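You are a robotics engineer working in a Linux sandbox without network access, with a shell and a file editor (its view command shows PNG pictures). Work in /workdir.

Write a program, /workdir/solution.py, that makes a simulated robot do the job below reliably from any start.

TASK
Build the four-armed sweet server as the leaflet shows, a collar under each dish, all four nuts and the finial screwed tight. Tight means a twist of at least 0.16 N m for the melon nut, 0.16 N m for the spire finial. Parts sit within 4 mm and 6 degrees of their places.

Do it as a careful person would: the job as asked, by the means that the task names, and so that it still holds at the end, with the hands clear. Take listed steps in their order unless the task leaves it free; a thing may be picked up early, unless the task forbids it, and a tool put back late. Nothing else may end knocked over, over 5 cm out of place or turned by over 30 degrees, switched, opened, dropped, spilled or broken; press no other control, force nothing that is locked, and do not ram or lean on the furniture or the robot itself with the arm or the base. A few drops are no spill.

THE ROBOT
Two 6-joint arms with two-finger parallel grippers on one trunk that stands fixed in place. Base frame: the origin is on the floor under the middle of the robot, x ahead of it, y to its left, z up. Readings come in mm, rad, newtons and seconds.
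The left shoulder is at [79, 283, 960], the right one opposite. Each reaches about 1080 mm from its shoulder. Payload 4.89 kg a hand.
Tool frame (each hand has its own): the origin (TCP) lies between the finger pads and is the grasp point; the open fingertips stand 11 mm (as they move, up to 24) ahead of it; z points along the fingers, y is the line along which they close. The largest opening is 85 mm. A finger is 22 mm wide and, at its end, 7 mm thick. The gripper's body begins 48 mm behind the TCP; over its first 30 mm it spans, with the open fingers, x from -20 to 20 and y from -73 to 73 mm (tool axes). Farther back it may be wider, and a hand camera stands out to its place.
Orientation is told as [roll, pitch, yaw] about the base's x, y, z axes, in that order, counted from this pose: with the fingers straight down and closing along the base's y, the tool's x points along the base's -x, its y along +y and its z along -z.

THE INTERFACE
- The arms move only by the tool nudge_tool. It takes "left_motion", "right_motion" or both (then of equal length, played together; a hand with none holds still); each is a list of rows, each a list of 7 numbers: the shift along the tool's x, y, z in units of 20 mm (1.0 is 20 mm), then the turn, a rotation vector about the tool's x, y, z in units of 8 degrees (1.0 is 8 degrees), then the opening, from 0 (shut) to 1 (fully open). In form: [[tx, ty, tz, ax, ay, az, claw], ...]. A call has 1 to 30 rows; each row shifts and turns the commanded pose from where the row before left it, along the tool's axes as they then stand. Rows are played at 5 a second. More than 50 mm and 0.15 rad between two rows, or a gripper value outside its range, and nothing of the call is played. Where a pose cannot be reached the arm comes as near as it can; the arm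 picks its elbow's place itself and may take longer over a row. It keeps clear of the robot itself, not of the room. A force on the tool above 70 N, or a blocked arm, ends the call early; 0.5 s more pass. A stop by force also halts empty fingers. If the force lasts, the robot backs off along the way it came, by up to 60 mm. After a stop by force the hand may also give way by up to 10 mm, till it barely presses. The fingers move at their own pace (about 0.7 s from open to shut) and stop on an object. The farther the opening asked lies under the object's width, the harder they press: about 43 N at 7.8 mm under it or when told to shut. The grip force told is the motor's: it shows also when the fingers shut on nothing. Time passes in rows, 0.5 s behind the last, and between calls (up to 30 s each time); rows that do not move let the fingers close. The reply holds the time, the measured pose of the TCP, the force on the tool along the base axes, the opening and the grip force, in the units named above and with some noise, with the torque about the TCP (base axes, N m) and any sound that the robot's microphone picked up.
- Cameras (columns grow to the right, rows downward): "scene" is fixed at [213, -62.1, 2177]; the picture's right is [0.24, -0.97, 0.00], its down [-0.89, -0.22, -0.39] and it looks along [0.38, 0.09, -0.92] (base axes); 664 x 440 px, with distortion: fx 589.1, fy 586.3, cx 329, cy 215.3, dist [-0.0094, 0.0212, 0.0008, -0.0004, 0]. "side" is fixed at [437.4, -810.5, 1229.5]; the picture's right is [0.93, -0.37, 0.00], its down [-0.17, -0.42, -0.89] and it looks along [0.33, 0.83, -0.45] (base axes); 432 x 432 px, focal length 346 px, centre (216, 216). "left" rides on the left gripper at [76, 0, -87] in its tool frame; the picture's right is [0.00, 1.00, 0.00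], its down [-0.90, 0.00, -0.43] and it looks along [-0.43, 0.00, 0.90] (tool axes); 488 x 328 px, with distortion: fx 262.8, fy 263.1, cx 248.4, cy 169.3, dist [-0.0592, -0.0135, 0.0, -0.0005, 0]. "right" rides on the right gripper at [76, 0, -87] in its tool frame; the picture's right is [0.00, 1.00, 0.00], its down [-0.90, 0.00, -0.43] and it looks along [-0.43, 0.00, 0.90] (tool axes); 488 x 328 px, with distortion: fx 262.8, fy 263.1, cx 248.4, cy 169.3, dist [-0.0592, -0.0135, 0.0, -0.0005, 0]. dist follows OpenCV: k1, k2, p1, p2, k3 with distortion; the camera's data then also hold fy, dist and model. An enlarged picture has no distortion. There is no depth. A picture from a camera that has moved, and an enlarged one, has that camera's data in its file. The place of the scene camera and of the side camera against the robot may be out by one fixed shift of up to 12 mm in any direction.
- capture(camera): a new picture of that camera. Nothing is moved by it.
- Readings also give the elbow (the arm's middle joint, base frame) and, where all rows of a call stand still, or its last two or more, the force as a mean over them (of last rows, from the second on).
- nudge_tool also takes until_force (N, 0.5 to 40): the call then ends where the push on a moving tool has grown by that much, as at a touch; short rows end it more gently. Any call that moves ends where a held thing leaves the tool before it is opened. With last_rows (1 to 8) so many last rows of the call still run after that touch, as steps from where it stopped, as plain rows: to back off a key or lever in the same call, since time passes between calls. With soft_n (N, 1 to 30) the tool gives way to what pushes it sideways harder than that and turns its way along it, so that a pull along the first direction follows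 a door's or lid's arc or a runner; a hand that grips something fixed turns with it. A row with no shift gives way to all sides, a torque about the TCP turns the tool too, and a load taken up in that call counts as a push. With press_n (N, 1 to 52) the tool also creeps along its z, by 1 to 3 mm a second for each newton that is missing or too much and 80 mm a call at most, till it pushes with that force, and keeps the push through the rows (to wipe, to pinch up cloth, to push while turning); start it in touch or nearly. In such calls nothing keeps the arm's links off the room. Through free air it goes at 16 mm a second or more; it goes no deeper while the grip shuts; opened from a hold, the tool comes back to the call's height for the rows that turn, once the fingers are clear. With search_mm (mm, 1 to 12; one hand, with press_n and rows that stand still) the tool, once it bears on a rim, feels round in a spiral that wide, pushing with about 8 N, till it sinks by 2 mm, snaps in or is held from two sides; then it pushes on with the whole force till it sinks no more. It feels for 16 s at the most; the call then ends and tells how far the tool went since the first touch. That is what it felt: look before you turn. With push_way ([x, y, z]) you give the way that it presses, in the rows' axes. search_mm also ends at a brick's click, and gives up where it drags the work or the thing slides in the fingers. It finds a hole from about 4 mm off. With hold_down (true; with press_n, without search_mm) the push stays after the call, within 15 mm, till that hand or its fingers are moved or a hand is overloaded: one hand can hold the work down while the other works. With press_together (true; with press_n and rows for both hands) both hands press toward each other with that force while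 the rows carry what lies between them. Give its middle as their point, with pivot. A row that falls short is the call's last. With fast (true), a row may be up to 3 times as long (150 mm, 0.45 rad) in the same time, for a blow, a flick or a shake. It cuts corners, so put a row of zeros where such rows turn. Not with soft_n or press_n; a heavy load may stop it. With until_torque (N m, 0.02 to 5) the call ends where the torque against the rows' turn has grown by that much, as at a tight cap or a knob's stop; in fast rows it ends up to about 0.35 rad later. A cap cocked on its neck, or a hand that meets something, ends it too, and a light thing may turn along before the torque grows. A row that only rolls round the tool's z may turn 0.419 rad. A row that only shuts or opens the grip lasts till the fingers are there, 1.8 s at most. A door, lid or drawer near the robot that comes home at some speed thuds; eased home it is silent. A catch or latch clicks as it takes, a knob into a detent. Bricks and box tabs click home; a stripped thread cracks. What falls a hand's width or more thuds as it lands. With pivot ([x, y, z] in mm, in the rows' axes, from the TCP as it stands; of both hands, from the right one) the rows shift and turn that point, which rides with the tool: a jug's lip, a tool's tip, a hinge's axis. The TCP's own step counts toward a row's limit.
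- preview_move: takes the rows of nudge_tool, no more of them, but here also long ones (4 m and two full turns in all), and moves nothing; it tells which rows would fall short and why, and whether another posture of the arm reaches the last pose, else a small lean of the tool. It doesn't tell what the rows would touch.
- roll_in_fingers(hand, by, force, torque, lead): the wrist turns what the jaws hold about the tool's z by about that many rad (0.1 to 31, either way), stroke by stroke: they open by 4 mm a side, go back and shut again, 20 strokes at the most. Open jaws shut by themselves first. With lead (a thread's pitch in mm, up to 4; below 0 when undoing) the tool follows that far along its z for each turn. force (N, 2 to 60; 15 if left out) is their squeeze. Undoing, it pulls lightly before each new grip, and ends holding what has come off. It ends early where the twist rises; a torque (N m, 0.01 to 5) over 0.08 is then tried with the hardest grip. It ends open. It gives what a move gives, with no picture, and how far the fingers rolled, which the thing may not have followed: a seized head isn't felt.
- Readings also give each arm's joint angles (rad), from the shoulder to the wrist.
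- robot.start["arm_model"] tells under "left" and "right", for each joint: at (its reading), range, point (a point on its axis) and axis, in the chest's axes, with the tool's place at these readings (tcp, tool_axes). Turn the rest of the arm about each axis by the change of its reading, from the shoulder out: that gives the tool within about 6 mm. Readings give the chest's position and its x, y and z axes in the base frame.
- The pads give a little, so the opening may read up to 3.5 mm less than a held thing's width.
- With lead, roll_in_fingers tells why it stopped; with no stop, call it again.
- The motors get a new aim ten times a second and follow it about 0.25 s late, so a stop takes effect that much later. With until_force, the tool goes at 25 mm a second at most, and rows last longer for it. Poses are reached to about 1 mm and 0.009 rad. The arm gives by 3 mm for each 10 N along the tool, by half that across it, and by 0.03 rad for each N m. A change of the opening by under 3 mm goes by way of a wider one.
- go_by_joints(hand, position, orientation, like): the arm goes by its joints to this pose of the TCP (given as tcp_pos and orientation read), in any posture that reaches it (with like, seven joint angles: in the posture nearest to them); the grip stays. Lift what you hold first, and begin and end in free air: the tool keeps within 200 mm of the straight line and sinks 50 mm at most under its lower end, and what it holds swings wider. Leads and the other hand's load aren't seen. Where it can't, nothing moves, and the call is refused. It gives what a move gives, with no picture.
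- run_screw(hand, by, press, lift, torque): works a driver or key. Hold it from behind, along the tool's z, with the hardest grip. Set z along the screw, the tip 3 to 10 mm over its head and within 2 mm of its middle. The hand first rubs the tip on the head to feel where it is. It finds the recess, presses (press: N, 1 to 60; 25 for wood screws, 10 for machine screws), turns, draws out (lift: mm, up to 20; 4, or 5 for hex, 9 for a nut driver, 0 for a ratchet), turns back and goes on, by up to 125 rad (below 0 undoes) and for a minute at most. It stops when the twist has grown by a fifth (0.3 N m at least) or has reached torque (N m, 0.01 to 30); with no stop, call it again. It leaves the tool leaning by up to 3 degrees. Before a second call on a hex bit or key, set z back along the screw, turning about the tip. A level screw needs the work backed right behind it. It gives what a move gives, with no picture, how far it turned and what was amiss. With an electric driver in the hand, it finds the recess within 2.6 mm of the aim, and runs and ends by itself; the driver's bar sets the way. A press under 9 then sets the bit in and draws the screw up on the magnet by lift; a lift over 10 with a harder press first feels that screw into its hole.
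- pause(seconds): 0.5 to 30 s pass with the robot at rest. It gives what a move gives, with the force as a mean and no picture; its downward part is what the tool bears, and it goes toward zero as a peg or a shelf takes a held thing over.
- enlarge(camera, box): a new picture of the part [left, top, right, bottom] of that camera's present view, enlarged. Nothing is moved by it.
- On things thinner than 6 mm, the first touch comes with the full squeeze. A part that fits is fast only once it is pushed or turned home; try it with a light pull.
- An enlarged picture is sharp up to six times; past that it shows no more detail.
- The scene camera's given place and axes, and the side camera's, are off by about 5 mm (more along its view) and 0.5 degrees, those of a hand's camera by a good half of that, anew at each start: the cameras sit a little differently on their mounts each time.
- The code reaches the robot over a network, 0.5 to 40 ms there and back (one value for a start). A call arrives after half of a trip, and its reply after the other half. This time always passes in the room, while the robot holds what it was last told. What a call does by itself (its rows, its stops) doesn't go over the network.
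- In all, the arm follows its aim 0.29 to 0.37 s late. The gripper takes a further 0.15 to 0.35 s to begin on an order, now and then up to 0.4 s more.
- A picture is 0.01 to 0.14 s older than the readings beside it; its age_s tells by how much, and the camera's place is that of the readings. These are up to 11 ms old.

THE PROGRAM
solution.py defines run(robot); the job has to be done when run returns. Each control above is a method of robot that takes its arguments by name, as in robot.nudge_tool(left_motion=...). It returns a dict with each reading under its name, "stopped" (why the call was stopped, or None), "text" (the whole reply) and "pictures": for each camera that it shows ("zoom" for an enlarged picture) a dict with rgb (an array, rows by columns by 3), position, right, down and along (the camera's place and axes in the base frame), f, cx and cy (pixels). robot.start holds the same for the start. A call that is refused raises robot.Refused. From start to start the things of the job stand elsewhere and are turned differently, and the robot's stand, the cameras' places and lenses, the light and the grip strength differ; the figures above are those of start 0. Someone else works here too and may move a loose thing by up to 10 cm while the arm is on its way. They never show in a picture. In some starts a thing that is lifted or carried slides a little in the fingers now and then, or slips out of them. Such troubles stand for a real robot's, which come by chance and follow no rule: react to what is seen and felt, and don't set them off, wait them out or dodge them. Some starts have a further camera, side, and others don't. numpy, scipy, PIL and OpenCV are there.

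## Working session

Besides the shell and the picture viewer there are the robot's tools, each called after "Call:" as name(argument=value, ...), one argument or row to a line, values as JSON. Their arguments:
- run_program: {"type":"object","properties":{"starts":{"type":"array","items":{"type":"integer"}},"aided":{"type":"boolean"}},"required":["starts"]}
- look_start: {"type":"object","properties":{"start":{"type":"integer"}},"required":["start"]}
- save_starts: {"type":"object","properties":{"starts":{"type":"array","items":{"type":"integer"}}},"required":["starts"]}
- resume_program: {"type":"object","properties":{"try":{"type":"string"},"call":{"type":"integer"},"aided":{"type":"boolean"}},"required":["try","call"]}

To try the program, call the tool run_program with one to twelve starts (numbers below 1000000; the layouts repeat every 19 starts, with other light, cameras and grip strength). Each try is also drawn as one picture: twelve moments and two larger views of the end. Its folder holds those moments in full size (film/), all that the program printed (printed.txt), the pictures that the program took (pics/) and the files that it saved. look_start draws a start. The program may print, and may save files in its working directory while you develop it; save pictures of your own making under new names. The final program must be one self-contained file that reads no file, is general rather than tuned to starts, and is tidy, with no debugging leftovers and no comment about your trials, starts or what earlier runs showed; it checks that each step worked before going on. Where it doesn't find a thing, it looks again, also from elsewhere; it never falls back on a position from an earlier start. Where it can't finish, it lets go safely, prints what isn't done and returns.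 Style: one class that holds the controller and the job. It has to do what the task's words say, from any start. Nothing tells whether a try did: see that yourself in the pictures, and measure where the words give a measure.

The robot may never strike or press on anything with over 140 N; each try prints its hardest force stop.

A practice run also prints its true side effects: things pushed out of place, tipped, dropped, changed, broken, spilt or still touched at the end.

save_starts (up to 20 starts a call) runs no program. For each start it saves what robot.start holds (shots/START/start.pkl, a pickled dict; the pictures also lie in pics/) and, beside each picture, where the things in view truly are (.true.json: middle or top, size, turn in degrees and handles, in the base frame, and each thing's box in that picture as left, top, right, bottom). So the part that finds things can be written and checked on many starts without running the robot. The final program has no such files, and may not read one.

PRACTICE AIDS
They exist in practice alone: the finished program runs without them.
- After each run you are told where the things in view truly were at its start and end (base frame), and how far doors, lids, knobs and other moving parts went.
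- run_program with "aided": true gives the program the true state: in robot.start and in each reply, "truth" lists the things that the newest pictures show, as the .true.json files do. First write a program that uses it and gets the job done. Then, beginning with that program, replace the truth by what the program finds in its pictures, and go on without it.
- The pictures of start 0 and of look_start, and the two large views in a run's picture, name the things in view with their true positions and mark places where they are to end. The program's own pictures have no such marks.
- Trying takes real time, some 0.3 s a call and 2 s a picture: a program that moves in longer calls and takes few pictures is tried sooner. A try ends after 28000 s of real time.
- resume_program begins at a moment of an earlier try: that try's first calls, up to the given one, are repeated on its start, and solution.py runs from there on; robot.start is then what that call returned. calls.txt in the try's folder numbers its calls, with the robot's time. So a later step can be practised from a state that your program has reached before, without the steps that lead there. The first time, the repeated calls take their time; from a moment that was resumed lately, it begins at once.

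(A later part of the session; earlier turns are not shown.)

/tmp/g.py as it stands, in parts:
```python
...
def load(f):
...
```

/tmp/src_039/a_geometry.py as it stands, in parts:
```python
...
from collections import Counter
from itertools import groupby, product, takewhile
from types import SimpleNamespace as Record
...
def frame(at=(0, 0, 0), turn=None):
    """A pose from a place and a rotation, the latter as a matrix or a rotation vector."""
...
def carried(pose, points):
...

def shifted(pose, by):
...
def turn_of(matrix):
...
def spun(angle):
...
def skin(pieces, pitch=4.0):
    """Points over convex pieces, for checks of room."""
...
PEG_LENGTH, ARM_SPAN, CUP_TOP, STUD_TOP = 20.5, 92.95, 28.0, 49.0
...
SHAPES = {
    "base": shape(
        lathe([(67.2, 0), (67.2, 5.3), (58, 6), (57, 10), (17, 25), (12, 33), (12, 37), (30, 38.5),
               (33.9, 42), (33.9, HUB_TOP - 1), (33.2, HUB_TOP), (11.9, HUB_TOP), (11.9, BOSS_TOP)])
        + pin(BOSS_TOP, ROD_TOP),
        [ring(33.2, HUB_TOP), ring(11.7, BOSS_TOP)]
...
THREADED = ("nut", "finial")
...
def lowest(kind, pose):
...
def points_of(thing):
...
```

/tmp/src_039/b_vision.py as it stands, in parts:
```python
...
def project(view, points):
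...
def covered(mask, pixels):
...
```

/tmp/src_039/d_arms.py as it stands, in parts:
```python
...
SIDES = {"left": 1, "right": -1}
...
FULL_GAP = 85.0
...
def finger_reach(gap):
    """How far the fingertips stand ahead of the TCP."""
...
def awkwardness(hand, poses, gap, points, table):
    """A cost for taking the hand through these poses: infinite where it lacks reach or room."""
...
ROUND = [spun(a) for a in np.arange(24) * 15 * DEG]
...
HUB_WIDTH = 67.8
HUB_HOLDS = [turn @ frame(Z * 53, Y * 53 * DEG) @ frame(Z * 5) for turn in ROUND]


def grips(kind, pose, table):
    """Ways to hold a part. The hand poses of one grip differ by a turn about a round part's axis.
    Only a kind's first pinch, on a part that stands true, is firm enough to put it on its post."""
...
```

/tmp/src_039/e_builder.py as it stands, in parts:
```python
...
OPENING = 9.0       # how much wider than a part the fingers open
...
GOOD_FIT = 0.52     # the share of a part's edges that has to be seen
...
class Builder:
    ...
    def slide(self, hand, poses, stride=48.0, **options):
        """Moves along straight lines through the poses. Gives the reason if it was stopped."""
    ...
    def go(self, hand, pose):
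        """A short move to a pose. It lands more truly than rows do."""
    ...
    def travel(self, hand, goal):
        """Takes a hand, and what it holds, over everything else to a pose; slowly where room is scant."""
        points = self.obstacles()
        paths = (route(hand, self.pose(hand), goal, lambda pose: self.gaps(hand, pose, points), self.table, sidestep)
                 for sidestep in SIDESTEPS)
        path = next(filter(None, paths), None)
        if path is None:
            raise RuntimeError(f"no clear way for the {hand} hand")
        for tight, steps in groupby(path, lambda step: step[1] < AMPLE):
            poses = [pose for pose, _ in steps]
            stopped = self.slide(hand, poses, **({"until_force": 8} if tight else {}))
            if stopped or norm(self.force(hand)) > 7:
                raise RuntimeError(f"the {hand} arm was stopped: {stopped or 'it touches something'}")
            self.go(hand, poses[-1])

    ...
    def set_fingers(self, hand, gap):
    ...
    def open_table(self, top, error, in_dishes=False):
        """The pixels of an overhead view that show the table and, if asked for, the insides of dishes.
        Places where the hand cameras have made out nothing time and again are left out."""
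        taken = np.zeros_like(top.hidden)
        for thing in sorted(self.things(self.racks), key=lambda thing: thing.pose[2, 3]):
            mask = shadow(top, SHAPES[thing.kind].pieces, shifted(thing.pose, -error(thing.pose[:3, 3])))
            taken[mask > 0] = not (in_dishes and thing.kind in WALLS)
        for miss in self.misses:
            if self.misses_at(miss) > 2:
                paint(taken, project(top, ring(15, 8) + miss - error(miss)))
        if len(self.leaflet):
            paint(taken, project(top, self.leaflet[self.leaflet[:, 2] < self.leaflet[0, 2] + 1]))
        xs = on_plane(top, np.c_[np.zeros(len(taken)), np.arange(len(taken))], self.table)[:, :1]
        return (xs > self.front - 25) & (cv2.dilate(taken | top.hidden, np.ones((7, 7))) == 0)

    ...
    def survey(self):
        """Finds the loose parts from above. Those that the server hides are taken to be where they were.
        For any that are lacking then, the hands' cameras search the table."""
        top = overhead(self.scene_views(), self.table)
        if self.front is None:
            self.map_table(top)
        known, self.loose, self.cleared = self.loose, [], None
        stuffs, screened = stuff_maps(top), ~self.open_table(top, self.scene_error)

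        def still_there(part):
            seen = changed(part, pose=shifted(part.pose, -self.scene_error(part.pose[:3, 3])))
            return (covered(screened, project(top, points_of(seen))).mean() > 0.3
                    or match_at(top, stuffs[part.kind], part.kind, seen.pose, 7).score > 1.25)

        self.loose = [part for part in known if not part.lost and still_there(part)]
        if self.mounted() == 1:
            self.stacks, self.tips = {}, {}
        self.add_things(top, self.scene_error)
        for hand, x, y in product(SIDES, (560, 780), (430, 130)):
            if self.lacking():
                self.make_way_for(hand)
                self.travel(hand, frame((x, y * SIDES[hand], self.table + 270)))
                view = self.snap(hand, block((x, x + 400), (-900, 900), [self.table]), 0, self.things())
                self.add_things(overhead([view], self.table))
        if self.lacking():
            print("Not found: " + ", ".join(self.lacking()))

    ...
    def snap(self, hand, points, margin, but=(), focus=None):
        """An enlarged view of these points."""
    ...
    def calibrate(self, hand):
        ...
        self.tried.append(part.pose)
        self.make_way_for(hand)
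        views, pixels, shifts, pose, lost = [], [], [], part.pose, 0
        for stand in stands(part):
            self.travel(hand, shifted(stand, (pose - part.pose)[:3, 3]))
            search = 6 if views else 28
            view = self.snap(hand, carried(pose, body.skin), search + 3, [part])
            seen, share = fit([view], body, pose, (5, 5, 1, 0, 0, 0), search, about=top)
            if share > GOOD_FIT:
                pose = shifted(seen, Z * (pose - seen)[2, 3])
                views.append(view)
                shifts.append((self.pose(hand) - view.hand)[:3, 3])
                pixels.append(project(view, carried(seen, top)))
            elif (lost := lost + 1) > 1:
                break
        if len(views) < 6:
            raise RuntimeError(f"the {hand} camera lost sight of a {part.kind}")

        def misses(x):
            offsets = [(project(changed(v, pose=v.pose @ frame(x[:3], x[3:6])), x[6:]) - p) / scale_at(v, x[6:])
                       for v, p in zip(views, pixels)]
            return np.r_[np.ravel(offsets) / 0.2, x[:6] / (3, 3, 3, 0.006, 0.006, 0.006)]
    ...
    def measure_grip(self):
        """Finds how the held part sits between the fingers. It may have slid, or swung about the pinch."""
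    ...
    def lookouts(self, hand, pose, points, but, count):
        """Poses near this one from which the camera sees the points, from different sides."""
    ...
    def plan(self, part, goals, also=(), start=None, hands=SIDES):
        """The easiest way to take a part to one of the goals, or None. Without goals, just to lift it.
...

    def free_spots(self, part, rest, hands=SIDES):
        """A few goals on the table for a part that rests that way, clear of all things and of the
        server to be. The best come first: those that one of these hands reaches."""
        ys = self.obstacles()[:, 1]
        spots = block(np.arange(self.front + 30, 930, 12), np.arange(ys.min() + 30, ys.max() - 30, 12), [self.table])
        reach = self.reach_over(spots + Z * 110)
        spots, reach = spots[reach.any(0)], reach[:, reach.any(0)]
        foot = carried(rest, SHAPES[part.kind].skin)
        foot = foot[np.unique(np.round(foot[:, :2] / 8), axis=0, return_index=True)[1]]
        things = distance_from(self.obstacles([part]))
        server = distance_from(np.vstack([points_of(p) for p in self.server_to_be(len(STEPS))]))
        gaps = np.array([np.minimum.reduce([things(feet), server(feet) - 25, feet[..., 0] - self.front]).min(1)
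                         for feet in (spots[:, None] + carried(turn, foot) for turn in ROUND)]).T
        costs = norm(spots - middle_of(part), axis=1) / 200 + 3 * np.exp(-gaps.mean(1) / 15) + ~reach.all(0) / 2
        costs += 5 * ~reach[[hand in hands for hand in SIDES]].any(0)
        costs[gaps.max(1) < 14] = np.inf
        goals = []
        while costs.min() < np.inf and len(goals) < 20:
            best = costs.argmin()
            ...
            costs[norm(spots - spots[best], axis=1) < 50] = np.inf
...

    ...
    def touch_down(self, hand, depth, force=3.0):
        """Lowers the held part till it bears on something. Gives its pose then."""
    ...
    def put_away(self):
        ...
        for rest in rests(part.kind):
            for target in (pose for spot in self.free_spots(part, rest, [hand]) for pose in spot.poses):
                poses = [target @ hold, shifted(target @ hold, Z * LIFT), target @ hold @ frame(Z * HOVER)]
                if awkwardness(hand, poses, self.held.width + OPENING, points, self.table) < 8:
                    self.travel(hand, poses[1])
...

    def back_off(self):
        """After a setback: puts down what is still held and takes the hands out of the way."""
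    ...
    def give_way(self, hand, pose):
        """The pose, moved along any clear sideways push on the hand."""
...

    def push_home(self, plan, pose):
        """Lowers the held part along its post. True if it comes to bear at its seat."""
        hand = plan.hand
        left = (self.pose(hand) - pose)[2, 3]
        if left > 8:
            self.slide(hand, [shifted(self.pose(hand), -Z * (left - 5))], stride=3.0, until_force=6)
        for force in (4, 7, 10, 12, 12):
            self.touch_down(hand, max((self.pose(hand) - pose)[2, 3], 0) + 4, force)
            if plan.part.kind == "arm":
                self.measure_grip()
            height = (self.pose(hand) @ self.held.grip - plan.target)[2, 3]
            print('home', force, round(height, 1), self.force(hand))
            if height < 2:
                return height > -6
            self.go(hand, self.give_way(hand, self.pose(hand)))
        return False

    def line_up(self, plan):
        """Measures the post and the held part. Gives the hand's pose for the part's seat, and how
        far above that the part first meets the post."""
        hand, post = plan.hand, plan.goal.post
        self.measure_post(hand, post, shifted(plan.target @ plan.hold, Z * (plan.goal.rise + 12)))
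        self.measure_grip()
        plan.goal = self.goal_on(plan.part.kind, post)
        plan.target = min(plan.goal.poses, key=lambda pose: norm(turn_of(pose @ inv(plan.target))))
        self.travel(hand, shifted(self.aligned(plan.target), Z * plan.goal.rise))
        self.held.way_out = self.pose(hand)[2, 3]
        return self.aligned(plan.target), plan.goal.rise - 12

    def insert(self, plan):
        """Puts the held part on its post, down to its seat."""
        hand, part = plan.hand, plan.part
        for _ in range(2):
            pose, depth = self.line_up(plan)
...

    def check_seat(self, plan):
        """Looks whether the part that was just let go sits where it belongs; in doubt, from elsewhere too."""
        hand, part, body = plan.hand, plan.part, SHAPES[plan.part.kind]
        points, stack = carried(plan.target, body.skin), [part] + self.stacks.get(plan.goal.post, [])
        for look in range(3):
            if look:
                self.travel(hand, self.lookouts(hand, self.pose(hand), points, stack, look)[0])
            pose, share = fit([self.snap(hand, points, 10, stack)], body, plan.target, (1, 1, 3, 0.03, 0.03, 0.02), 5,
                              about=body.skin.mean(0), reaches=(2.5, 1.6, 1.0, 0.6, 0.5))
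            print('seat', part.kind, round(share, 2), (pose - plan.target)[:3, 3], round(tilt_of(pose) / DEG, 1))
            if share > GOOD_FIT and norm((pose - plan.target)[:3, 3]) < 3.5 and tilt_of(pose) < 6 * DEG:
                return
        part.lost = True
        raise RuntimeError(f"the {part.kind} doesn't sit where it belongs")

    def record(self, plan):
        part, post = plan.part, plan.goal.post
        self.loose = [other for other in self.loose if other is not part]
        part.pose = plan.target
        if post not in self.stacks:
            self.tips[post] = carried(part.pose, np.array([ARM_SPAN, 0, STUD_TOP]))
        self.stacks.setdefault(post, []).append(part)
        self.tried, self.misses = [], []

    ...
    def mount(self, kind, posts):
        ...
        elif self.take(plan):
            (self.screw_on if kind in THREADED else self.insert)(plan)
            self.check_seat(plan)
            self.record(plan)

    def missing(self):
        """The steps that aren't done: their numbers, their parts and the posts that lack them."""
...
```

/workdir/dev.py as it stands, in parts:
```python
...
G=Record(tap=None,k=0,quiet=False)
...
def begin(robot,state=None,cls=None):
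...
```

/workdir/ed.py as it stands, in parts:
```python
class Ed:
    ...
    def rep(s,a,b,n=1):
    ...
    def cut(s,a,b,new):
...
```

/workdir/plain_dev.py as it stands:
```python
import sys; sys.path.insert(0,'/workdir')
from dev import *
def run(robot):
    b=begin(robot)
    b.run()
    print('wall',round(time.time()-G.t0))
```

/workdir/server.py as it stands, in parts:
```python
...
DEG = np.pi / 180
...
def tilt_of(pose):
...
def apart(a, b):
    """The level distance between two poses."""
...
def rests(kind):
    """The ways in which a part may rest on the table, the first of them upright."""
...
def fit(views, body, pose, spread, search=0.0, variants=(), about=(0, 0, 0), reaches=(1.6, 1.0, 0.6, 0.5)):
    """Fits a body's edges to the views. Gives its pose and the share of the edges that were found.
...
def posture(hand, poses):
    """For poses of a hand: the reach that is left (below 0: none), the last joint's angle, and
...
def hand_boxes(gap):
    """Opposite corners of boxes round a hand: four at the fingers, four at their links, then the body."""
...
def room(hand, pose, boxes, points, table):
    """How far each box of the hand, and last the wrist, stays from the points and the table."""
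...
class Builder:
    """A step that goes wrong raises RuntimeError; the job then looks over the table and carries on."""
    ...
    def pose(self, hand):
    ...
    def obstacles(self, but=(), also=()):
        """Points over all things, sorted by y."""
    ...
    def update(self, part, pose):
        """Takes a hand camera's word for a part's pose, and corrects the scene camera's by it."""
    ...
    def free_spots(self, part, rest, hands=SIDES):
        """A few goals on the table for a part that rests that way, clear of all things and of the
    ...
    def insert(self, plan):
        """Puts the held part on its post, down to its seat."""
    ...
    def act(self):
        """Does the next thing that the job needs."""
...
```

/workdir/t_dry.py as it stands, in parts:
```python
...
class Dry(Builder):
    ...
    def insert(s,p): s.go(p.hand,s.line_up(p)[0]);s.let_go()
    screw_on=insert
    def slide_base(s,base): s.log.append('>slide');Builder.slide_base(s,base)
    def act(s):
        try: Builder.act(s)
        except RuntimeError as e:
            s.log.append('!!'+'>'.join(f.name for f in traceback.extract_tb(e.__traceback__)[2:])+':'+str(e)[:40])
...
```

```bash
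cd /workdir && sed -n '350,405p' runs/039_start40/log.txt | cut -c1-150 | awk 'NR%2==1 || /fit/' | head -50; sed -n '128,173p' runs/039_start40/log.txt | grep -E 'fit|home|seat' | cut -c1-150; cd runs/039_start40; python /workdir/mont.py /tmp/m.png 3 0.55 fit053a.jpg fit057a.jpg fit058a.jpg fit059a.jpg fit060a.jpg fit069a.jpg
```

```text
  #411 go_b r t717 w969 [ 751.4 -165.   871.2] F[-0.9 -1.  -0.7] g9.8 travel<measure_post 
  fit69 #412 measure_post base 0.78 d [ 0.2  -0.14 -0.12] w [-0.3  0.2  0.6]
  fit70 #413 measure_grip arm 0.86 d [ 0.08 -0.26 -0.63] w [-0.3  0.1 -0.3]
  #415 go_b r t721 w975 [821.9 -94.3 861.7] F[1.2 2.9 1.2] g9.8 travel<line_up 
  #417 go_b r t723 w978 [824.  -94.8 858.2] F[ 6.   5.  23.2] g9.8 settle<thread_on 
  #419 go_b r t725 w980 [821.7 -94.7 850.2] F[ 6.3  6.6 19.4] g9.8 settle<thread_on 
  #421 go_b r t727 w983 [821.8 -94.5 849.4] F[ 2.1  5.  24.2] g9.8 thread_on<insert 
  #423 go_b r t728 w985 [821.8 -93.4 848. ] F[-0.4  2.1 22.9] g9.8 thread_on<insert 
  #425 go_b r t730 w988 [822.2 -92.7 847. ] F[ 0.3  1.7 22.7] g9.8 thread_on<insert 
  #427 go_b r t732 w990 [822.6 -95.3 850.5] F[ 2.2  1.7 -0.9] g9.8 settle<thread_on 
  #429 go_b r t734 w992 [822.8 -95.6 850.4] F[ 0.4  2.3 -0.7] g9.8 settle<thread_on 
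  #431 go_b r t736 w995 [823.9 -95.1 848.4] F[0.7 2.1 1.5] g9.8 thread_on<insert 
  #433 go_b r t738 w997 [824.3 -93.7 846.8] F[-0.3  2.3  4.7] g9.8 thread_on<insert 
  #435 go_b r t740 w999 [822.4 -94.7 849.4] F[ 0.7  1.8 -0.9] g9.8 settle<thread_on 
  #437 go_b r t741 w1002 [822.1 -94.2 850.2] F[ 0.5  0.3 -0.6] g9.8 settle<thread_on 
  #439 go_b r t743 w1004 [823.2 -94.7 848.2] F[0.7 1.9 1.4] g9.8 thread_on<insert 
  #441 go_b r t745 w1006 [821.3 -93.7 849.8] F[ 0.2 -0.1 -1.5] g9.8 settle<thread_on 
  #443 go_b r t747 w1009 [821.1 -94.3 848.2] F[1.2 1.9 1.1] g9.8 thread_on<insert 
  #445 go_b r t749 w1012 [821.4 -93.8 848.1] F[0.2 1.7 1.6] g9.8 thread_on<insert 
  #447 go_b r t750 w1014 [820.7 -95.4 850.2] F[ 0.3  2.9 -1.3] g9.8 settle<thread_on 
  #449 go_b r t752 w1016 [820.8 -95.3 849.8] F[-0.1  3.5  0.5] g9.8 settle<thread_on 
  #451 go_b r t754 w1019 [821.9 -96.3 848.6] F[1.2 3.4 2.3] g9.8 thread_on<insert 
  #453 go_b r t756 w1021 [822.4 -95.9 847.2] F[0.6 1.8 2.7] g9.8 thread_on<insert 
  #455 go_b r t758 w1023 [822.1 -96.1 849.2] F[-0.5  2.4 -1.2] g9.8 settle<thread_on 
  #457 go_b r t760 w1026 [822.4 -96.3 849.9] F[ 0.4  2.8 -2. ] g9.8 settle<thread_on 
  #459 go_b r t762 w1028 [823.  -96.5 847.6] F[-1.7  3.6  2.6] g9.8 thread_on<insert 
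  #461 go_b r t763 w1030 [823.3 -95.  847.2] F[2.1 1.  2.1] g9.8 thread_on<insert 
  #463 go_b r t765 w1033 [823.4 -94.6 847.3] F[0.7 1.  1.5] g9.8 thread_on<insert 
  #465 nudg r t767 w1036 [821.9 -94.4 891. ] F[-0.5 -0.2 -1.1] g9.8 travel<measure_post 
  fit36 #148 locate base 0.88 d [ 0.15 -0.9   0.51] w [-0.  -0.  -0.4]
  fit37 #155 locate base 0.88 d [-0.53 -0.14  0.52] w [-0.   0.  -1.1]
  fit38 #160 locate arm 0.95 d [-0.31 -4.37 -1.13] w [-0.2  0.6  0.3]
  fit39 #167 measure_grip arm 0.93 d [ 0.16 -0.3  -0.23] w [ 0.1 -0.4  0.2]
  fit40 #173 measure_post base 0.79 d [-0.26  1.59  0.05] w [ 0.2 -0.2 -1.5]
  fit41 #174 measure_grip arm 0.91 d [-0.09 -0.13  0.27] w [0.3 0.5 0. ]
  #181 nudg r t277 w344 [716.4 -48.1 832. ] F[-4.5  1.9 -1.5] g9.8 push_home<insert 
  #182 nudg r t279 w347 [716.4 -47.8 826. ] F[-0.7  0.4 -0.2] g9.8 touch_down<push_home stopped in row 9 (right hand): TOUCH
  fit42 #183 measure_grip arm 0.91 d [0.13 0.05 0.24] w [-0.2 -0.9  0. ]
!! home 4 0.4 [-0.7  0.4 -0.2]
  fit43 #186 check_seat arm 0.89 d [-0.46 -0.16 -0.59] w [-0.3 -1.4 -0.2]
!! seat arm 0.89 [-0.1  -0.41  0.6 ] 1.6
```

View /tmp/m.png

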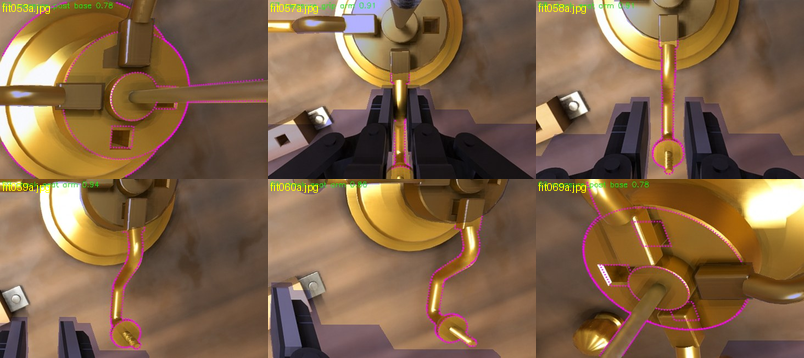

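```bash
cd /workdir && for d in runs/03[6789]_start*; do echo -n "$d: "; grep -E '^!! (home|seat)' $d/log.txt | awk '{ if($2=="home"){h=h" "$3":"$4} else { k=$3; if(k=="arm"){ s=$0; gsub(/.*\[|\].*/,"",s); n=split(s,a," "); printf "[%s -> %s] ",h,a[3]}; h=""} }'; echo; done; for k in column collar small large nut finial; do echo -n "$k: "; cat runs/03[79]_start*/log.txt | grep -E '^!! (home|seat)' | awk -v K=$k '{ if($2=="home"){h=h" "$3":"$4} else { if($3==K){ s=$0; gsub(/.*\[|\].*/,"",s); n=split(s,a," "); printf "[%s > %s] ",h,a[3]}; h=""} }'; echo; done
```

```text
runs/036_start23: [ 4:-0.2 -> -0.1] [ 4:-0.1 -> -0.22] [ 4:0.3 -> 0.69] [ 4:0.5 -> 1.26] 
runs/036_start44: [ 4:0.6 -> 0.12] [ 4:0.1 -> 1.] [ 4:11.7 7:10.5 10:9.6 4:-1.8 -> -0.62] [ 4:7.5 7:-0.9 -> -3.13] [ -> -0.13] 
runs/036_start47: [ 4:8.2 7:8.7 10:9.5 4:10.0 4:-0.7 -> 0.53] [ 4:0.2 -> -0.14] [ 4:1.2 -> -0.01] [ 4:0.1 -> -0.06] 
runs/036_start53: [ 4:18.3 7:17.7 10:5.3 4:0.0 -> -0.25] [ 4:-0.5 -> -0.19] [ 4:0.2 -> 0.18] 
runs/037_start34: [ 4:-0.3 -> 0.31] [ 4:-0.3 -> 0.24] [ 4:-0.0 -> 0.92] [ 4:0.1 -> 0.76] 
runs/037_start37: [ 4:0.1 -> -0.28] [ 4:-0.6 -> -0.17] [ 4:0.0 -> 0.24] [ 4:0.7 -> -0.91] 
runs/037_start47: [ 4:-0.7 -> -0.19] [ 4:0.8 -> 2.83] [ 4:-0.3 -> -0.09] [ 4:12.7 7:12.7 10:12.6 12:12.0 12:11.5 4:1.2 -> -0.22] 
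runs/037_start53: [ 4:-0.1 -> -0.23] [ 4:-0.4 -> -0.13] [ 4:-0.3 -> -0.24] [ 4:-0.5 -> 0.02] 
runs/038_start20: [ 4:17.1 7:9.8 10:10.4 12:10.6 12:10.4 4:-0.5 -> -0.14] [ 4:-0.4 -> 0.39] [ 4:-0.2 -> 0.44] [ 4:0.3 -> 0.83] 
runs/038_start21: [ 4:-0.4 -> -0.37] [ 4:0.0 -> -0.19] [ 4:1.3 -> 0.68] [ 4:0.1 -> 0.34] 
runs/038_start24: [ 4:0.6 -> 0.58] [ 4:1.2 -> -0.27] [ 4:1.1 -> 1.89] [ 4:0.1 -> -0.02] 
runs/038_start26: [ 4:-0.8 -> -0.71] [ 4:-0.4 -> 0.75] [ 4:1.5 -> -0.35] [ 4:-0.2 -> 0.28] 
runs/039_start39: [ 4:12.2 7:0.1 -> -0.45] [ 4:-1.7 -> 1.98] [ 4:-0.1 -> -0.44] [ 4:0.0 -> 0.44] 
runs/039_start40: [ 4:0.4 -> 0.6] [ 4:-0.0 -> 0.39] [ 4:3.4 7:2.3 10:1.9 -> 4.63] [ -> 4.73] [ -> 6.53] 
runs/039_start41: [ 4:2.2 7:2.7 10:2.5 12:2.1 12:1.8 -> -0.06] [ 4:-0.0 -> -0.03] [ 4:-0.1 -> 0.96] [ 4:-0.4 -> 0.43] 
runs/039_start43: [ 4:-0.2 -> 0.02] [ 4:-0.8 -> -0.63] [ 4:-0.3 -> 0.73] [ 4:0.7 -> 0.5] 
column: [ 4:17.9 7:-1.6 > 0.87] [ 4:-0.3 > -0.42] [ 4:-0.8 > 0.45] [ 4:-1.0 > -0.86] [ 4:22.2 7:-0.5 > 0.12] [ 4:-0.6 > -0.65] [ 4:-0.5 > 0.15] 
collar: [ 4:-0.4 > -0.38] [ 4:-1.2 > -0.5] [ 4:-0.4 > -0.14] [ 4:-0.8 > -0.43] [ 4:-0.0 > 0.11] [ 4:1.2 > -0.43] [ 4:0.1 > -0.83] [ 4:-0.5 > -0.58] [ 4:-0.7 > -0.37] [ 4:-0.8 > -0.32] [ 4:-0.2 > -1.02] [ 4:-0.3 > 0.26] [ 4:-0.3 > -0.31] [ 4:-0.3 > -0.84] [ 4:0.2 > 0.26] [ 4:-0.5 > 0.22] [ 4:-0.5 > -0.46] [ 4:0.1 > 0.63] [ 4:-0.1 > -0.47] [ 4:0.1 > -0.56] [ 4:-0.3 > 0.13] [ 4:-0.5 > -0.3] [ 4:-0.4 > -0.04] [ 4:-0.1 > -0.67] [ 4:-0.0 > -0.76] [ 4:0.1 > 0.26] [ 4:-0.1 > 0.21] [ 4:-0.2 > -0.28] [ 4:-0.4 > -0.5] [ 4:-0.2 > -0.33] [ 4:-1.4 > -0.33] [ 4:-0.2 > 0.58] [ 4:-0.2 > 0.15] [ 4:-0.1 > -0.13] [ 4:0.2 > 1.12] 
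small: [ 4:-1.3 > 1.27] [ 4:-1.5 > 0.36] [ 4:-2.4 > -0.69] [ 4:-0.7 > 0.75] [ 4:-0.3 > -0.24] [ 4:-2.5 > 0.23] [ 4:-1.8 > -0.25] [ 4:-2.1 > -0.81] [ 4:-1.6 > -0.3] [ 4:-1.8 > -0.63] [ 4:-1.3 > 0.44] [ 4:-1.5 > 0.24] [ 4:-0.6 > -0.07] [ 4:-1.5 > -0.11] [ 4:-1.4 > -2.] [ 4:-0.4 > 0.39] [ 4:-2.3 > -2.15] [ 4:-1.8 > -0.13] [ 4:-0.9 > -0.37] [ 4:-0.0 > 0.14] [ 4:-2.3 > -1.] [ 4:-1.8 > -0.59] [ 4:-1.6 > -0.7] [ 4:-1.1 > -0.63] [ 4:-1.8 > -1.46] [ 4:-2.6 > -0.18] [ 4:-1.8 > 0.65] [ 4:-1.8 > -0.11] 
large: [ 4:-1.1 > 0.82] [ 4:-1.4 > 0.28] [ 4:-0.9 > -0.41] [ 4:-1.4 > 0.09] [ 4:0.5 > -0.31] [ 4:-0.6 > 0.38] [ 4:-2.1 > -0.97] 
nut: [ > -0.92] [ > 0.68] [ > 0.19] [ > 0.13] [ > 0.73] [ > 1.99] [ > 0.21] [ > 0.46] [ > 0.22] [ > -0.08] [ > -0.12] [ > 0.35] [ > 0.45] [ > 0.43] [ > 0.72] [ > 1.21] [ > -0.13] [ > 0.69] [ > -0.33] [ > 0.18] [ > -0.21] [ > 1.25] [ > 0.38] [ > 0.38] [ > -0.38] [ > 0.72] [ > 0.28] [ > -0.41] 
finial: [ > 0.28] [ > 1.47] [ > 0.72] [ > 0.83] [ > 0.41] [ > 1.89] [ > 1.08] 
```

```bash
cd /workdir && cat > /tmp/d.py <<'EOF'
import sys;sys.path.insert(0,'/workdir')
from dbg import *
import server
b=Builder.__new__(Builder);vars(b).update(pickle.load(open('runs/039_start40/state_549.pkl','rb')))
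f=pickle.load(open('runs/039_start40/fit079.pkl','rb'));grip=f[3]
part=[p for p in b.loose if p.kind=='arm' and apart(p.pose,b.site)<60][0];print(part.pose.round(2))
b.held=Record(hand='right',part=part,width=9.3,grip=grip)
hold=inv(grip);print(hold.round(2),tilt_of(hold)/DEG);pts=b.obstacles()
for rest in rests('arm'):
    S=b.free_spots(part,rest,['right']);print(len(S))
    for spot in S[:3]:
        for t in spot.poses[:3]:
            P=t@hold;print(P[:3,3].round(),round(float(posture('right',P).slack)),room('right',P,hand_boxes(18.3),pts,b.table).round())
EOF
python /tmp/d.py | head -30; sed -n '34,50p' runs/039_start40/log.txt | cut -c1-150; cd runs/039_start40; python /workdir/mont.py /tmp/m.png 3 0.55 fit077a.jpg fit078a.jpg fit079a.jpg fit011a.jpg fit012a.jpg fit013a.jpg
```

```text
== act call 47 t 74 wall 124
  #48 nudg l t81 w129 [ 400.3  522.3 1019.2] F[ 0.1 -0.7  0.5] g85.2 travel<park 
  #49 go_b l t82 w131 [ 400.   520.2 1020.3] F[0.2 0.7 0.1] g85.2 travel<park 
  #50 nudg r t85 w133 [ 749.  -265.3  916.1] F[-0.6  0.4 -0.4] g85.2 travel<calibrate 
  #51 go_b r t86 w134 [ 748.6 -267.   916.3] F[ 0.3  0.7 -1. ] g85.2 travel<calibrate 
  fit10 #52 calibrate nut 0.54 d [ 2.8  -6.47 -0.1 ] w [-0. -0. -0.]
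  #53 nudg r t88 w136 [ 749.6 -273.6  822.8] F[ 0.3  0.2 -1.1] g85.2 travel<calibrate 
  #54 go_b r t89 w137 [ 750.8 -274.5  822. ] F[-0.1 -0.9 -0.6] g85.2 travel<calibrate 
  fit11 #55 calibrate nut 0.48 d [-2.83 -0.    0.84] w [0. 0. 0.]
  #56 nudg r t90 w139 [ 831.3 -272.   805.7] F[-0.2  0.4  0.9] g85.2 travel<calibrate 
  #57 go_b r t91 w140 [ 830.3 -274.   806.7] F[-0.6 -0.5 -0.3] g85.2 travel<calibrate 
  fit12 #58 calibrate nut 0.50 d [-3.61  2.23  0.48] w [ 0. -0. -0.]
act>calibrate>
!! Setback: the right camera lost sight of a nut
  #59 nudg r t95 w144 [ 401.4 -519.5 1025.2] F[-0.3  0.4  0.5] g85.2 travel<park 
  #60 go_b r t96 w145 [ 400.3 -520.  1020.1] F[0.6 0.5 0.2] g85.2 travel<park 
  survey 60 [('large dish', [721.0, -379.0], 0, 1.13)]Traceback (most recent call last):
  File "/tmp/d.py", line 6, in <module>
    part=[p for p in b.loose if p.kind=='arm' and apart(p.pose,b.site)<60][0];print(part.pose.round(2))
         ~~~~~~~~~~~~~~~~~~~~~~~~~~~~~~~~~~~~~~~~~~~~~~~~~~~~~~~~~~~~~~~~~^^^
IndexError: list index out of range
```

View /tmp/m.png

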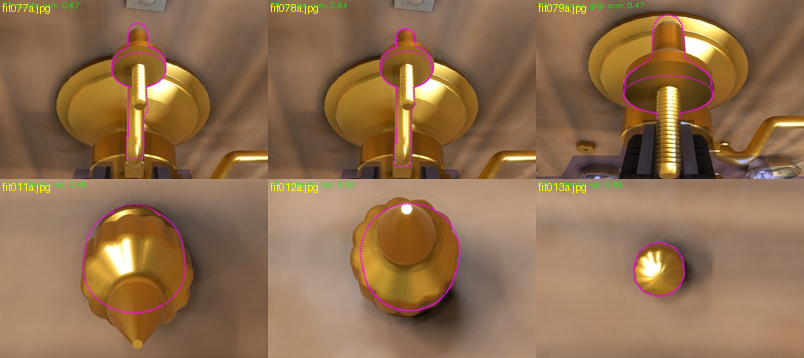

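```bash
cd /workdir && sed -i 's/part=\[p for p in b.loose if p.kind==.arm. and apart(p.pose,b.site)<60\]\[0\]/part=min([p for p in b.loose if p.kind=="arm"],key=lambda p:apart(p.pose,b.site))/' /tmp/d.py && python /tmp/d.py | head -24; cat runs/03[6789]_start*/log.txt | grep ' calibrate ' | grep fit | awk '{print $4,$5}' | sort | awk '{a[$1]=a[$1]" "$2} END{for(k in a){n=split(a[k],v," "); print k,n,v[1],v[2],v[3],v[4],v[5],v[6],v[int(n/10)+1],v[int(n/2)]}}'
```

```text
[[   0.12    0.99   -0.02  823.47]
 [  -0.98    0.13    0.16 -115.95]
 [   0.16   -0.      0.99  769.93]
 [   0.      0.      0.      1.  ]]
[[-0.78  0.    0.63 43.35]
 [ 0.   -1.    0.    0.19]
 [ 0.63  0.    0.78 40.9 ]
 [ 0.    0.    0.    1.  ]] 38.9809382432791
20
[ 905. -281.  782.] -102 [17. 17. 22. 21. 25. 25. 25. 25. 25. 18.  0. 25.]
[ 905. -283.  782.] -102 [17. 17. 22. 21. 25. 25. 25. 25. 25. 19.  0. 25.]
[ 906. -284.  782.] -92 [17. 17. 22. 21. 25. 25. 25. 25. 25. 14.  7. 25.]
[ 917. -341.  782.] -107 [17. 17. 13. 21.  0. 25.  0. 25. 25. 25. 25. 25.]
[ 917. -343.  782.] -105 [15. 17. 10. 21.  2. 25.  6. 25. 25. 25. 22. 25.]
[ 918. -344.  782.] -92 [15. 17.  8. 21.  4. 25. 12. 25. 25. 25.  0. 25.]
[ 917. -221.  782.] -124 [17. 17. 22. 21. 25. 25. 25. 25. 25. 10. 13. 25.]
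[ 917. -223.  782.] -126 [17. 17. 22. 21. 25. 25. 16. 25. 25. 17.  8. 19.]
[ 918. -224.  782.] -119 [17. 17. 22. 21. 25. 25. 11. 25. 25. 25. 13. 25.]
20
[ 905. -297.  750.] -154 [ -9.  17. -14.  24. -25.  22. -49.   0. -15. -20.  -1. -14.]
[ 909. -298.  750.] -203 [ -9.  17. -14.  24. -25.  22. -49.   9. -15. -20.  -1. -14.]
[ 918. -297.  750.] -267 [ -9.  17. -14.  24. -25.  22. -49.  13. -15. -20.  -1. -14.]
[ 664. -283.  750.] -118 [ -9.  17. -14.  24. -25.  22. -49.  20. -15. -20.  -1. -30.]
[ 664. -279.  750.] -118 [ -9.  17. -14.  24. -25.  22. -49.  16. -15. -20.  -1. -46.]
column 10 0.67 0.80 0.82 0.89 0.90 0.91 0.80 0.90
nut 111 0.42 0.48 0.50 0.54 0.56 0.56 0.66 0.82
collar 196 0.81 0.90 0.91 0.91 0.94 0.94 0.96 0.98
```

```bash
cd /workdir && python - <<'EOF'
from ed import Ed
with Ed('src/a_geometry.py') as e:
    e.rep("from itertools import groupby, product, takewhile","from itertools import groupby, islice, product, takewhile")
with Ed('src/d_arms.py') as e:
    e.rep('''HUB_HOLDS = [turn @ frame(Z * 53, Y * 53 * DEG) @ frame(Z * 5) for turn in ROUND]
''','''HUB_HOLDS = [turn @ frame(Z * 53, Y * 53 * DEG) @ frame(Z * 5) for turn in ROUND]
# The edge of the shut fingertips on an arm's shoulder, right over its peg.
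PRESSES = [frame((5.5, 0, 28.5), Z * way * DEG) @ frame(turn=Y * lean * DEG) @ frame((-11, 0, finger_reach(0))) @ spun(flip)
           for way, lean, flip in product((0, 25, -25, 50, -50), (8, 14, 22, 30), (0, np.pi))]
''')
with Ed('src/e_builder.py') as e:
    e.rep("return (xs > self.front - 25) & (cv2","return (xs > self.front - 25) & (xs < 1190) & (cv2")
    e.rep('''"""Finds the loose parts from above. Those that the server hides are taken to be where they were.
        For any that are lacking then, the hands' cameras search the table."""''','''"""Finds the loose parts from above. Those that the server hides or bears are taken to be where they
        were. For any that are lacking then, the hands' cameras search the table."""''')
    e.rep('''            return (covered(screened, project(top, points_of(seen))).mean() > 0.3
''','''            return (lowest(part.kind, part.pose) > self.table + 35
                    or covered(screened, project(top, points_of(seen))).mean() > 0.3
''')
    e.rep('''            if share > GOOD_FIT:
                pose = shifted(seen, Z * (pose - seen)[2, 3])''','''            if share > 0.6:
                pose = shifted(seen, Z * (pose - seen)[2, 3])''')
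    e.rep("elif (lost := lost + 1) > 1:","elif (lost := lost + 1) > 2:")
    e.rep('''    def free_spots(self, part, rest, hands=SIDES):
        """A few goals on the table for a part''','''    def free_spots(self, part, rest, hands=SIDES, count=20):
        """So many goals on the table for a part''')
    e.rep("len(goals) < 20:","len(goals) < count:")
    e.rep("self.free_spots(part, rest, [hand]) for pose","self.free_spots(part, rest, [hand], 200) for pose")
    e.rep("self.held.width + OPENING, points, self.table) < 8:","self.held.width + OPENING, points, self.table) < 12:")
    e.cut("    def push_home(self, plan, pose):","    def line_up(self",'''    def push_home(self, plan, pose):
        """Lowers the held part along its post. True if it comes to bear at its seat or, as an arm's peg may
        bind, if that is half in."""
        hand, is_arm = plan.hand, plan.part.kind == "arm"
        left = (self.pose(hand) - pose)[2, 3]
        if left > 8:
            self.slide(hand, [shifted(self.pose(hand), -Z * (left - 5))], stride=3.0, until_force=6)
        for force in (4, 7, 10, 12):
            self.touch_down(hand, max((self.pose(hand) - pose)[2, 3], 0) + 4, force)
            if is_arm:
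                self.measure_grip()
            height = (self.pose(hand) @ self.held.grip - plan.target)[2, 3]
            print('home', force, round(height, 1), self.force(hand))
            if height < (PEG_LENGTH / 2 if is_arm else 2):
                return height > -6
            self.go(hand, self.give_way(hand, self.pose(hand)))
        return False

    def press_in(self, plan):
        """Presses an arm that was let go in its socket right down, by its shoulder."""
        hand, points = plan.hand, self.obstacles([plan.part])
        options = [Record(pose=pose, cost=awkwardness(hand, [pose, shifted(pose, Z * 20)], 0, points, self.table)
                          + norm(turn_of(pose @ inv(self.pose(hand))))) for pose in plan.target @ np.array(PRESSES)]
        best = min(options, key=lambda option: option.cost)
        if best.cost < np.inf:
            self.set_fingers(hand, 0)
            self.travel(hand, shifted(best.pose, Z * 20))
            self.slide(hand, [shifted(best.pose, -Z * 4)], stride=2.0, until_force=15)
            print('pressed', round((self.pose(hand) - best.pose)[2, 3], 1), round(tilt_of(best.pose) / DEG), self.force(hand))
            self.slide(hand, [shifted(best.pose, Z * 20), shifted(best.pose, Z * 20) @ frame(Z * 40)])
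            self.set_fingers(hand, FULL_GAP / 2)

''')
    e.cut("    def check_seat(self, plan):","    def record(self",'''    def check_seat(self, plan):
        """Looks whether the part that was just let go sits where it belongs; in doubt, from elsewhere too.
        One that is seen to sit amiss stays a loose part, to be taken off again."""
        hand, part, body = plan.hand, plan.part, SHAPES[plan.part.kind]
        points, stack = carried(plan.target, body.skin), [part] + self.stacks.get(plan.goal.post, [])
        seen = None
        for look in range(3):
            if look:
                self.travel(hand, self.lookouts(hand, self.pose(hand), points, stack, look)[0])
            pose, share = fit([self.snap(hand, points, 10, stack)], body, plan.target, (1, 1, 3, 0.03, 0.03, 0.02), 5,
                              about=body.skin.mean(0), reaches=(2.5, 1.6, 1.0, 0.6, 0.5))
            print('seat', part.kind, round(share, 2), (pose - plan.target)[:3, 3], round(tilt_of(pose) / DEG, 1))
            if share > GOOD_FIT:
                part.pose = seen = pose
                if norm((pose - plan.target)[:3, 3]) < 3.5 and tilt_of(pose) < 6 * DEG:
                    return
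        if part.kind in THREADED and seen is None:  # what was felt to get tight can't have gone elsewhere
            return
        part.lost = seen is None or part.kind in THREADED
        raise RuntimeError(f"the {part.kind} doesn't sit where it belongs")

''')
    e.rep('''            (self.screw_on if kind in THREADED else self.insert)(plan)
''','''            (self.screw_on if kind in THREADED else self.insert)(plan)
            if kind == "arm":
                self.press_in(plan)
''')
with Ed('src/a_geometry.py') as e:
    e.rep("groupby, islice, product","groupby, product")
EOF
python build.py; grep -n "def insert" t_dry.py; python - <<'EOF'
import re
s=open('/workdir/t_dry.py').read()
s=s.replace("    screw_on=insert\n","    screw_on=insert\n    def press_in(s,p):\n        n=s.robot.n;Builder.press_in(s,p)\n        if s.robot.n==n: s.log.append('RE:nopress')\n")
open('/workdir/t_dry.py','w').write(s)
EOF
time (seq 0 18 | OMP_NUM_THREADS=1 timeout 570 xargs -P2 -n1 python t_dry.py 2>&1 | cut -c1-300)
```

```text
57:    def insert(s,p): s.go(p.hand,s.line_up(p)[0]);s.let_go()
1 ok cpu38 calls 476 rows2141 shifts 7 
0 ok cpu38 calls 485 rows2216 shifts 8 
3 ok cpu30 calls 412 rows1787 shifts 2 
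2 ok cpu39 calls 453 rows2094 shifts 4 
4 ok cpu33 calls 418 rows1759 shifts 3 
5 ok cpu33 calls 422 rows1871 shifts 3 
6 ok cpu47 calls 498 rows2251 shifts 8 
7 ok cpu39 calls 459 rows2056 shifts 6 
9 ok cpu28 calls 404 rows1828 shifts 1 
8 ok cpu39 calls 453 rows2058 shifts 5 
10 ok cpu32 calls 444 rows1981 shifts 5 
11 ok cpu34 calls 428 rows1872 shifts 3 
12 ok cpu34 calls 435 rows1884 shifts 3 
13 ok cpu30 calls 423 rows1869 shifts 3 
14 ok cpu32 calls 448 rows2002 shifts 5 
15 ok cpu40 calls 482 rows2266 shifts 8 
16 ok cpu43 calls 454 rows2093 shifts 5 
17 ok cpu31 calls 443 rows2054 shifts 3 
18 ok cpu27 calls 434 rows1864 shifts 4 
real	5m53.620s
user	11m17.394s
sys	0m1.542s
```

```bash
cd /workdir; cat > solution.py <<'EOF'
import sys; sys.path.insert(0,'/workdir')
from dev import *
def run(robot):
    b=begin(robot,'039_start40/state_222.pkl')
    while b.missing()[0][1]!='collar': b.act()
    b.back_off()
    print('wall',round(time.time()-G.t0))
EOF
head -3 runs/039_start40/calls.txt; sed -n 221,224p runs/039_start40/calls.txt | cut -c1-150
```

```text
1 3.0 s nudge_tool
2 3.9 s go_by_joints
3 6.7 s nudge_tool
221 328.5 s go_by_joints
222 328.6 s enlarge
223 334.5 s nudge_tool
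224 335.4 s go_by_joints
```

Call:
resume_program(
  try="039_start40",
  call=222,
)

```text
start 40: the program crashed; ended at 434 s after 76 calls; force stops 0; side effects: none; picture: runs/040_start40/film.png
truly, at the start (base frame, mm): sweet server base middle [918.0, -42.0, 825.0], turned -6.0 degrees; scroll arm middle [978.0, -404.0, 764.0], turned -106.0 degrees; leaf collar middle [732.0, 141.0, 745.0], turned 1.0 degrees; small sweet dish middle [784.0, 376.0, 750.0], turned -93.0 degrees; scroll arm middle [906.0, -498.0, 764.0], turned 81.0 degrees; leaf collar middle [920.0, 334.0, 745.0], turned 91.0 degrees; small sweet dish middle [666.0, 413.0, 750.0], turned -176.0 degrees; scroll arm middle [845.0, -462.0, 764.0], turned -97.0 degrees; leaf collar middle [854.0, 463.0, 745.0], turned -131.0 degrees; small sweet dish middle [620.0, 127.0, 750.0], turned -101.0 degrees; scroll arm middle [610.0, -385.0, 764.0], turned -89.0 degrees; leaf collar middle [807.0, 292.0, 745.0], turned 92.0 degrees; small sweet dish middle [905.0, 211.0, 750.0], turned 64.0 degrees; flanged column middle [761.0, -128.0, 777.0], turned -64.0 degrees; leaf collar middle [918.0, 85.0, 745.0], turned -58.0 degrees; large sweet dish middle [723.0, -385.0, 750.0], turned -22.0 degrees
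truly, at the end (base frame, mm): sweet server base middle [769.0, -72.0, 825.0], turned -24.0 degrees; scroll arm middle [834.0, -101.0, 808.0], turned -24.0 degrees; leaf collar middle [732.0, 141.0, 745.0], turned 1.0 degrees; small sweet dish middle [784.0, 376.0, 750.0], turned -93.0 degrees; scroll arm middle [798.0, -7.0, 808.0], turned 66.0 degrees; leaf collar middle [920.0, 334.0, 745.0], turned 91.0 degrees; small sweet dish middle [666.0, 413.0, 750.0], turned -176.0 degrees; scroll arm middle [740.0, -137.0, 808.0], turned -114.0 degrees; leaf collar middle [854.0, 463.0, 745.0], turned -131.0 degrees; small sweet dish middle [620.0, 127.0, 750.0], turned -101.0 degrees; scroll arm middle [704.0, -43.0, 808.0], turned 156.0 degrees; leaf collar middle [807.0, 292.0, 745.0], turned 92.0 degrees; small sweet dish middle [905.0, 211.0, 750.0], turned 64.0 degrees; flanged column middle [1013.0, -262.0, 777.0], turned -79.0 degrees; leaf collar middle [918.0, 85.0, 745.0], turned -58.0 degrees; large sweet dish middle [723.0, -385.0, 750.0], turned -22.0 degrees
Traceback (most recent call last):
  File "solution.py", line 5, in run
    while b.missing()[0][1]!='collar': b.act()
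                                       ~~~~~^^
  File "/workdir/dev.py", line 79, in act_logged
    try: _act(s)
         ~~~~^^^
  File "/workdir/server.py", line 1786, in act
    self.mount(kind, posts)
    ~~~~~~~~~~^^^^^^^^^^^^^
  File "/workdir/server.py", line 1764, in mount
    elif self.take(plan):
         ~~~~~~~~~^^^^^^
  File "/workdir/server.py", line 1417, in take
    self.locate(hand, part)
    ~~~~~~~~~~~^^^^^^^^^^^^
  File "/workdir/server.py", line 1158, in locate
    raise RuntimeError(f"the {part.kind} isn't where it was")
RuntimeError: the column isn't where it was
```

```bash
cd /workdir; grep -E 'home|press|seat' runs/040_start40/log.txt | cut -c1-170; echo; sed -n '418,432p' runs/039_start40/log.txt | cut -c1-170; sed -n '83,104p' runs/039_start40/log.txt | grep -E 'fit|set_down' | cut -c1-150
```

```text
  #244 nudg r t360 w56 [821.1 -94.9 832.4] F[ 0.4 -0.8 -0.8] g10.1 push_home<insert 
  #245 nudg r t362 w61 [821.2 -95.  827.6] F[1.3 0.2 0.8] g10.1 touch_down<push_home stopped in row 9 (right hand): TOUCH
!! home 4 -1.3 [1.3 0.2 0.8]
  #249 nudg r t366 w68 [833.  -99.4 886.3] F[-0.4 -0.5 -0.4] g0.0 set_fingers<press_in 
  #250 nudg r t368 w70 [795.5 -85.2 861. ] F[0.9 0.  0.4] g0.0 travel<press_in 
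  #251 go_b r t369 w71 [795.5 -85.  861.1] F[ 0.2 -0.4 -0.6] g0.0 travel<press_in 
  #252 nudg r t372 w77 [795.1 -84.1 840.2] F[-1.4  0.1  8.8] g0.0 press_in<mount 
!! pressed -0.4 30 [-1.4  0.1  8.8]
  #253 nudg r t373 w79 [807.7 -98.5 891.2] F[-0.6  0.  -0.9] g0.0 press_in<mount 
  #254 nudg r t375 w80 [807.8 -98.5 891.3] F[-0.8  0.9 -0.3] g42.2 set_fingers<press_in 
  fit6 #255 check_seat arm 0.94 d [ 0.43 -0.25 -1.27] w [0.1 0.9 0.3]
!! seat arm 0.94 [ 0.04 -0.41 -0.51] 0.8
  #284 nudg r t411 w153 [793.  -19.2 831.7] F[-0.6  1.7 -1.4] g10.0 push_home<insert 
  #285 nudg r t413 w158 [792.9 -18.9 826.9] F[-0.2  0.   0.8] g10.0 touch_down<push_home stopped in row 9 (right hand): TOUCH
!! home 4 0.5 [-0.2  0.   0.8]
  #289 nudg r t417 w164 [796.4 -10.7 885.7] F[-0.5 -0.3 -0.4] g0.0 set_fingers<press_in 
  #290 nudg r t419 w167 [780.8 -44.3 861.3] F[ 0.3 -0.6 -0.5] g0.0 travel<press_in 
  #291 go_b r t420 w168 [780.7 -44.3 860.2] F[0.5 0.4 0.4] g0.0 travel<press_in 
  #292 nudg r t423 w174 [779.1 -44.4 840.2] F[ 0.1 -2.4  5.7] g0.0 press_in<mount 
!! pressed 0.0 30 [ 0.1 -2.4  5.7]
  #293 nudg r t424 w177 [779.9 -23.5 890.6] F[ 0.6 -0.6  0.3] g0.0 press_in<mount 
  #294 nudg r t426 w178 [779.9 -23.3 891. ] F[-0.4  0.   0.7] g43.0 set_fingers<press_in 
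  fit12 #295 check_seat arm 0.89 d [0.03 0.91 0.04] w [-0.9  0.6 -0. ]
!! seat arm 0.89 [-0.14  0.64  0.91] 1.1

  #480 nudg r t791 w1065 [819.5 -94.4 860.9] F[-6.   3.3  5.3] g9.3 travel<line_up 
act>mount>insert>line_up>travel>
!! Setback: the right arm was stopped: it touches something
  #481 nudg r t792 w1066 [819.5 -94.5 860.6] F[-7.3  3.5  4.3] g9.3 back_off<run 
  #482 nudg r t799 w1076 [ 898.7 -359.8  819.9] F[-0.2  0.4 -1.3] g9.3 travel<put_away 
  #483 nudg r t801 w1080 [ 918.9 -430.8  808.5] F[ 0.1  0.1 -1.3] g9.3 travel<put_away 
  #484 go_b r t802 w1081 [ 917.9 -427.9  810.3] F[ 0.1  1.  -0.9] g9.3 travel<put_away 
  #485 nudg r t803 w1082 [ 917.8 -427.8  800.4] F[-0.2  0.3 -1.2] g9.3 go_gently<set_down 
  #486 go_b r t804 w1083 [ 917.9 -428.1  797. ] F[-0.4  0.1 -1.9] g9.3 set_down<put_away 
  #487 nudg r t809 w1090 [ 917.4 -427.9  779. ] F[-1.4  0.6  1.2] g9.3 touch_down<set_down 
  #488 nudg r t811 w1092 [ 917.2 -428.1  778.1] F[ 0.2 -0.2 -0.3] g17.9 set_fingers<let_go 
  #489 nudg r t812 w1092 [ 926.6 -415.8  835.2] F[-0.4  0.3 -0.4] g17.9 let_go<set_down 
  #490 nudg r t817 w1097 [ 399.9 -520.4 1021.7] F[-0.5  0.4  0.1] g17.9 travel<park 
  #491 go_b r t818 w1098 [ 399.9 -520.1 1019.6] F[-0.6  0.4 -0.6] g17.9 travel<park 
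  survey 491 [('large dish', [723.0, -386.0], 0, 1.1), ('arm', [829.0, -113.0], 1, 1.55)]
  fit23 #109 locate base 0.82 d [2.3  0.87 0.19] w [ 0.  -0.  83.9]
  fit24 #112 locate column 0.95 d [ 0.93  0.29 -0.13] w [0. 0. 0.]
  fit25 #117 measure_grip column 0.95 d [ 0.1  -0.5   0.22] w [ 0.2 -0.2 -0.1]
  fit26 #120 measure_grip column 0.98 d [-0.13 -0.07  0.14] w [ 0.1 -0.1 -0.2]
  #121 nudg r t172 w234 [ 922.9 -267.5  831. ] F[-0.7  0.4 -3.3] g22.1 go_gently<set_down 
  #122 go_b r t173 w235 [ 921.5 -267.   827.1] F[ 0.8  0.3 -1.7] g22.1 set_down<shift 
  #123 nudg r t175 w237 [ 921.3 -266.3  825.3] F[-0.2 -0.2 -2.1] g22.1 touch_down<set_down stopped in row 6 (right hand): TOUCH
  #125 nudg r t177 w239 [ 913.5 -265.5  885.3] F[0.8 0.1 0.3] g32.0 let_go<set_down 
  fit27 #126 locate column 0.97 d [ 0.38  0.28 -0.09] w [ 0. -0. -0.]
```

```bash
cd /workdir && python - <<'EOF'
from ed import Ed
with Ed('src/e_builder.py') as e:
    e.rep('''            poses = [pose for pose, _ in steps]
            stopped = self.slide(hand, poses, **({"until_force": 8} if tight else {}))
            if stopped or norm(self.force(hand)) > 7:
''','''            poses = [self.pose(hand)] + [pose for pose, _ in steps]
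            stopped = self.slide(hand, poses[1:], **({"until_force": 8} if tight else {}))
            if stopped or norm(self.force(hand)) > 7:
                reached = np.argmin([norm((pose - self.pose(hand))[:3, 3]) for pose in poses])
                self.slide(hand, [poses[max(reached - 1, 0)]], stride=15.0)
''')
    e.rep('''"""Takes a hand, and what it holds, over everything else to a pose; slowly where room is scant."""''','''"""Takes a hand, and what it holds, over everything else to a pose; slowly where room is scant.
        If it is stopped, it goes a step back along its way."""''')
EOF
python build.py; OMP_NUM_THREADS=1 python t_dry.py 9; cp plain_dev.py solution.py; rm -rf /tmp/src_041; cp -r src /tmp/src_041
```

```text
9 ok cpu28 calls 404 rows1828 shifts 1 
```

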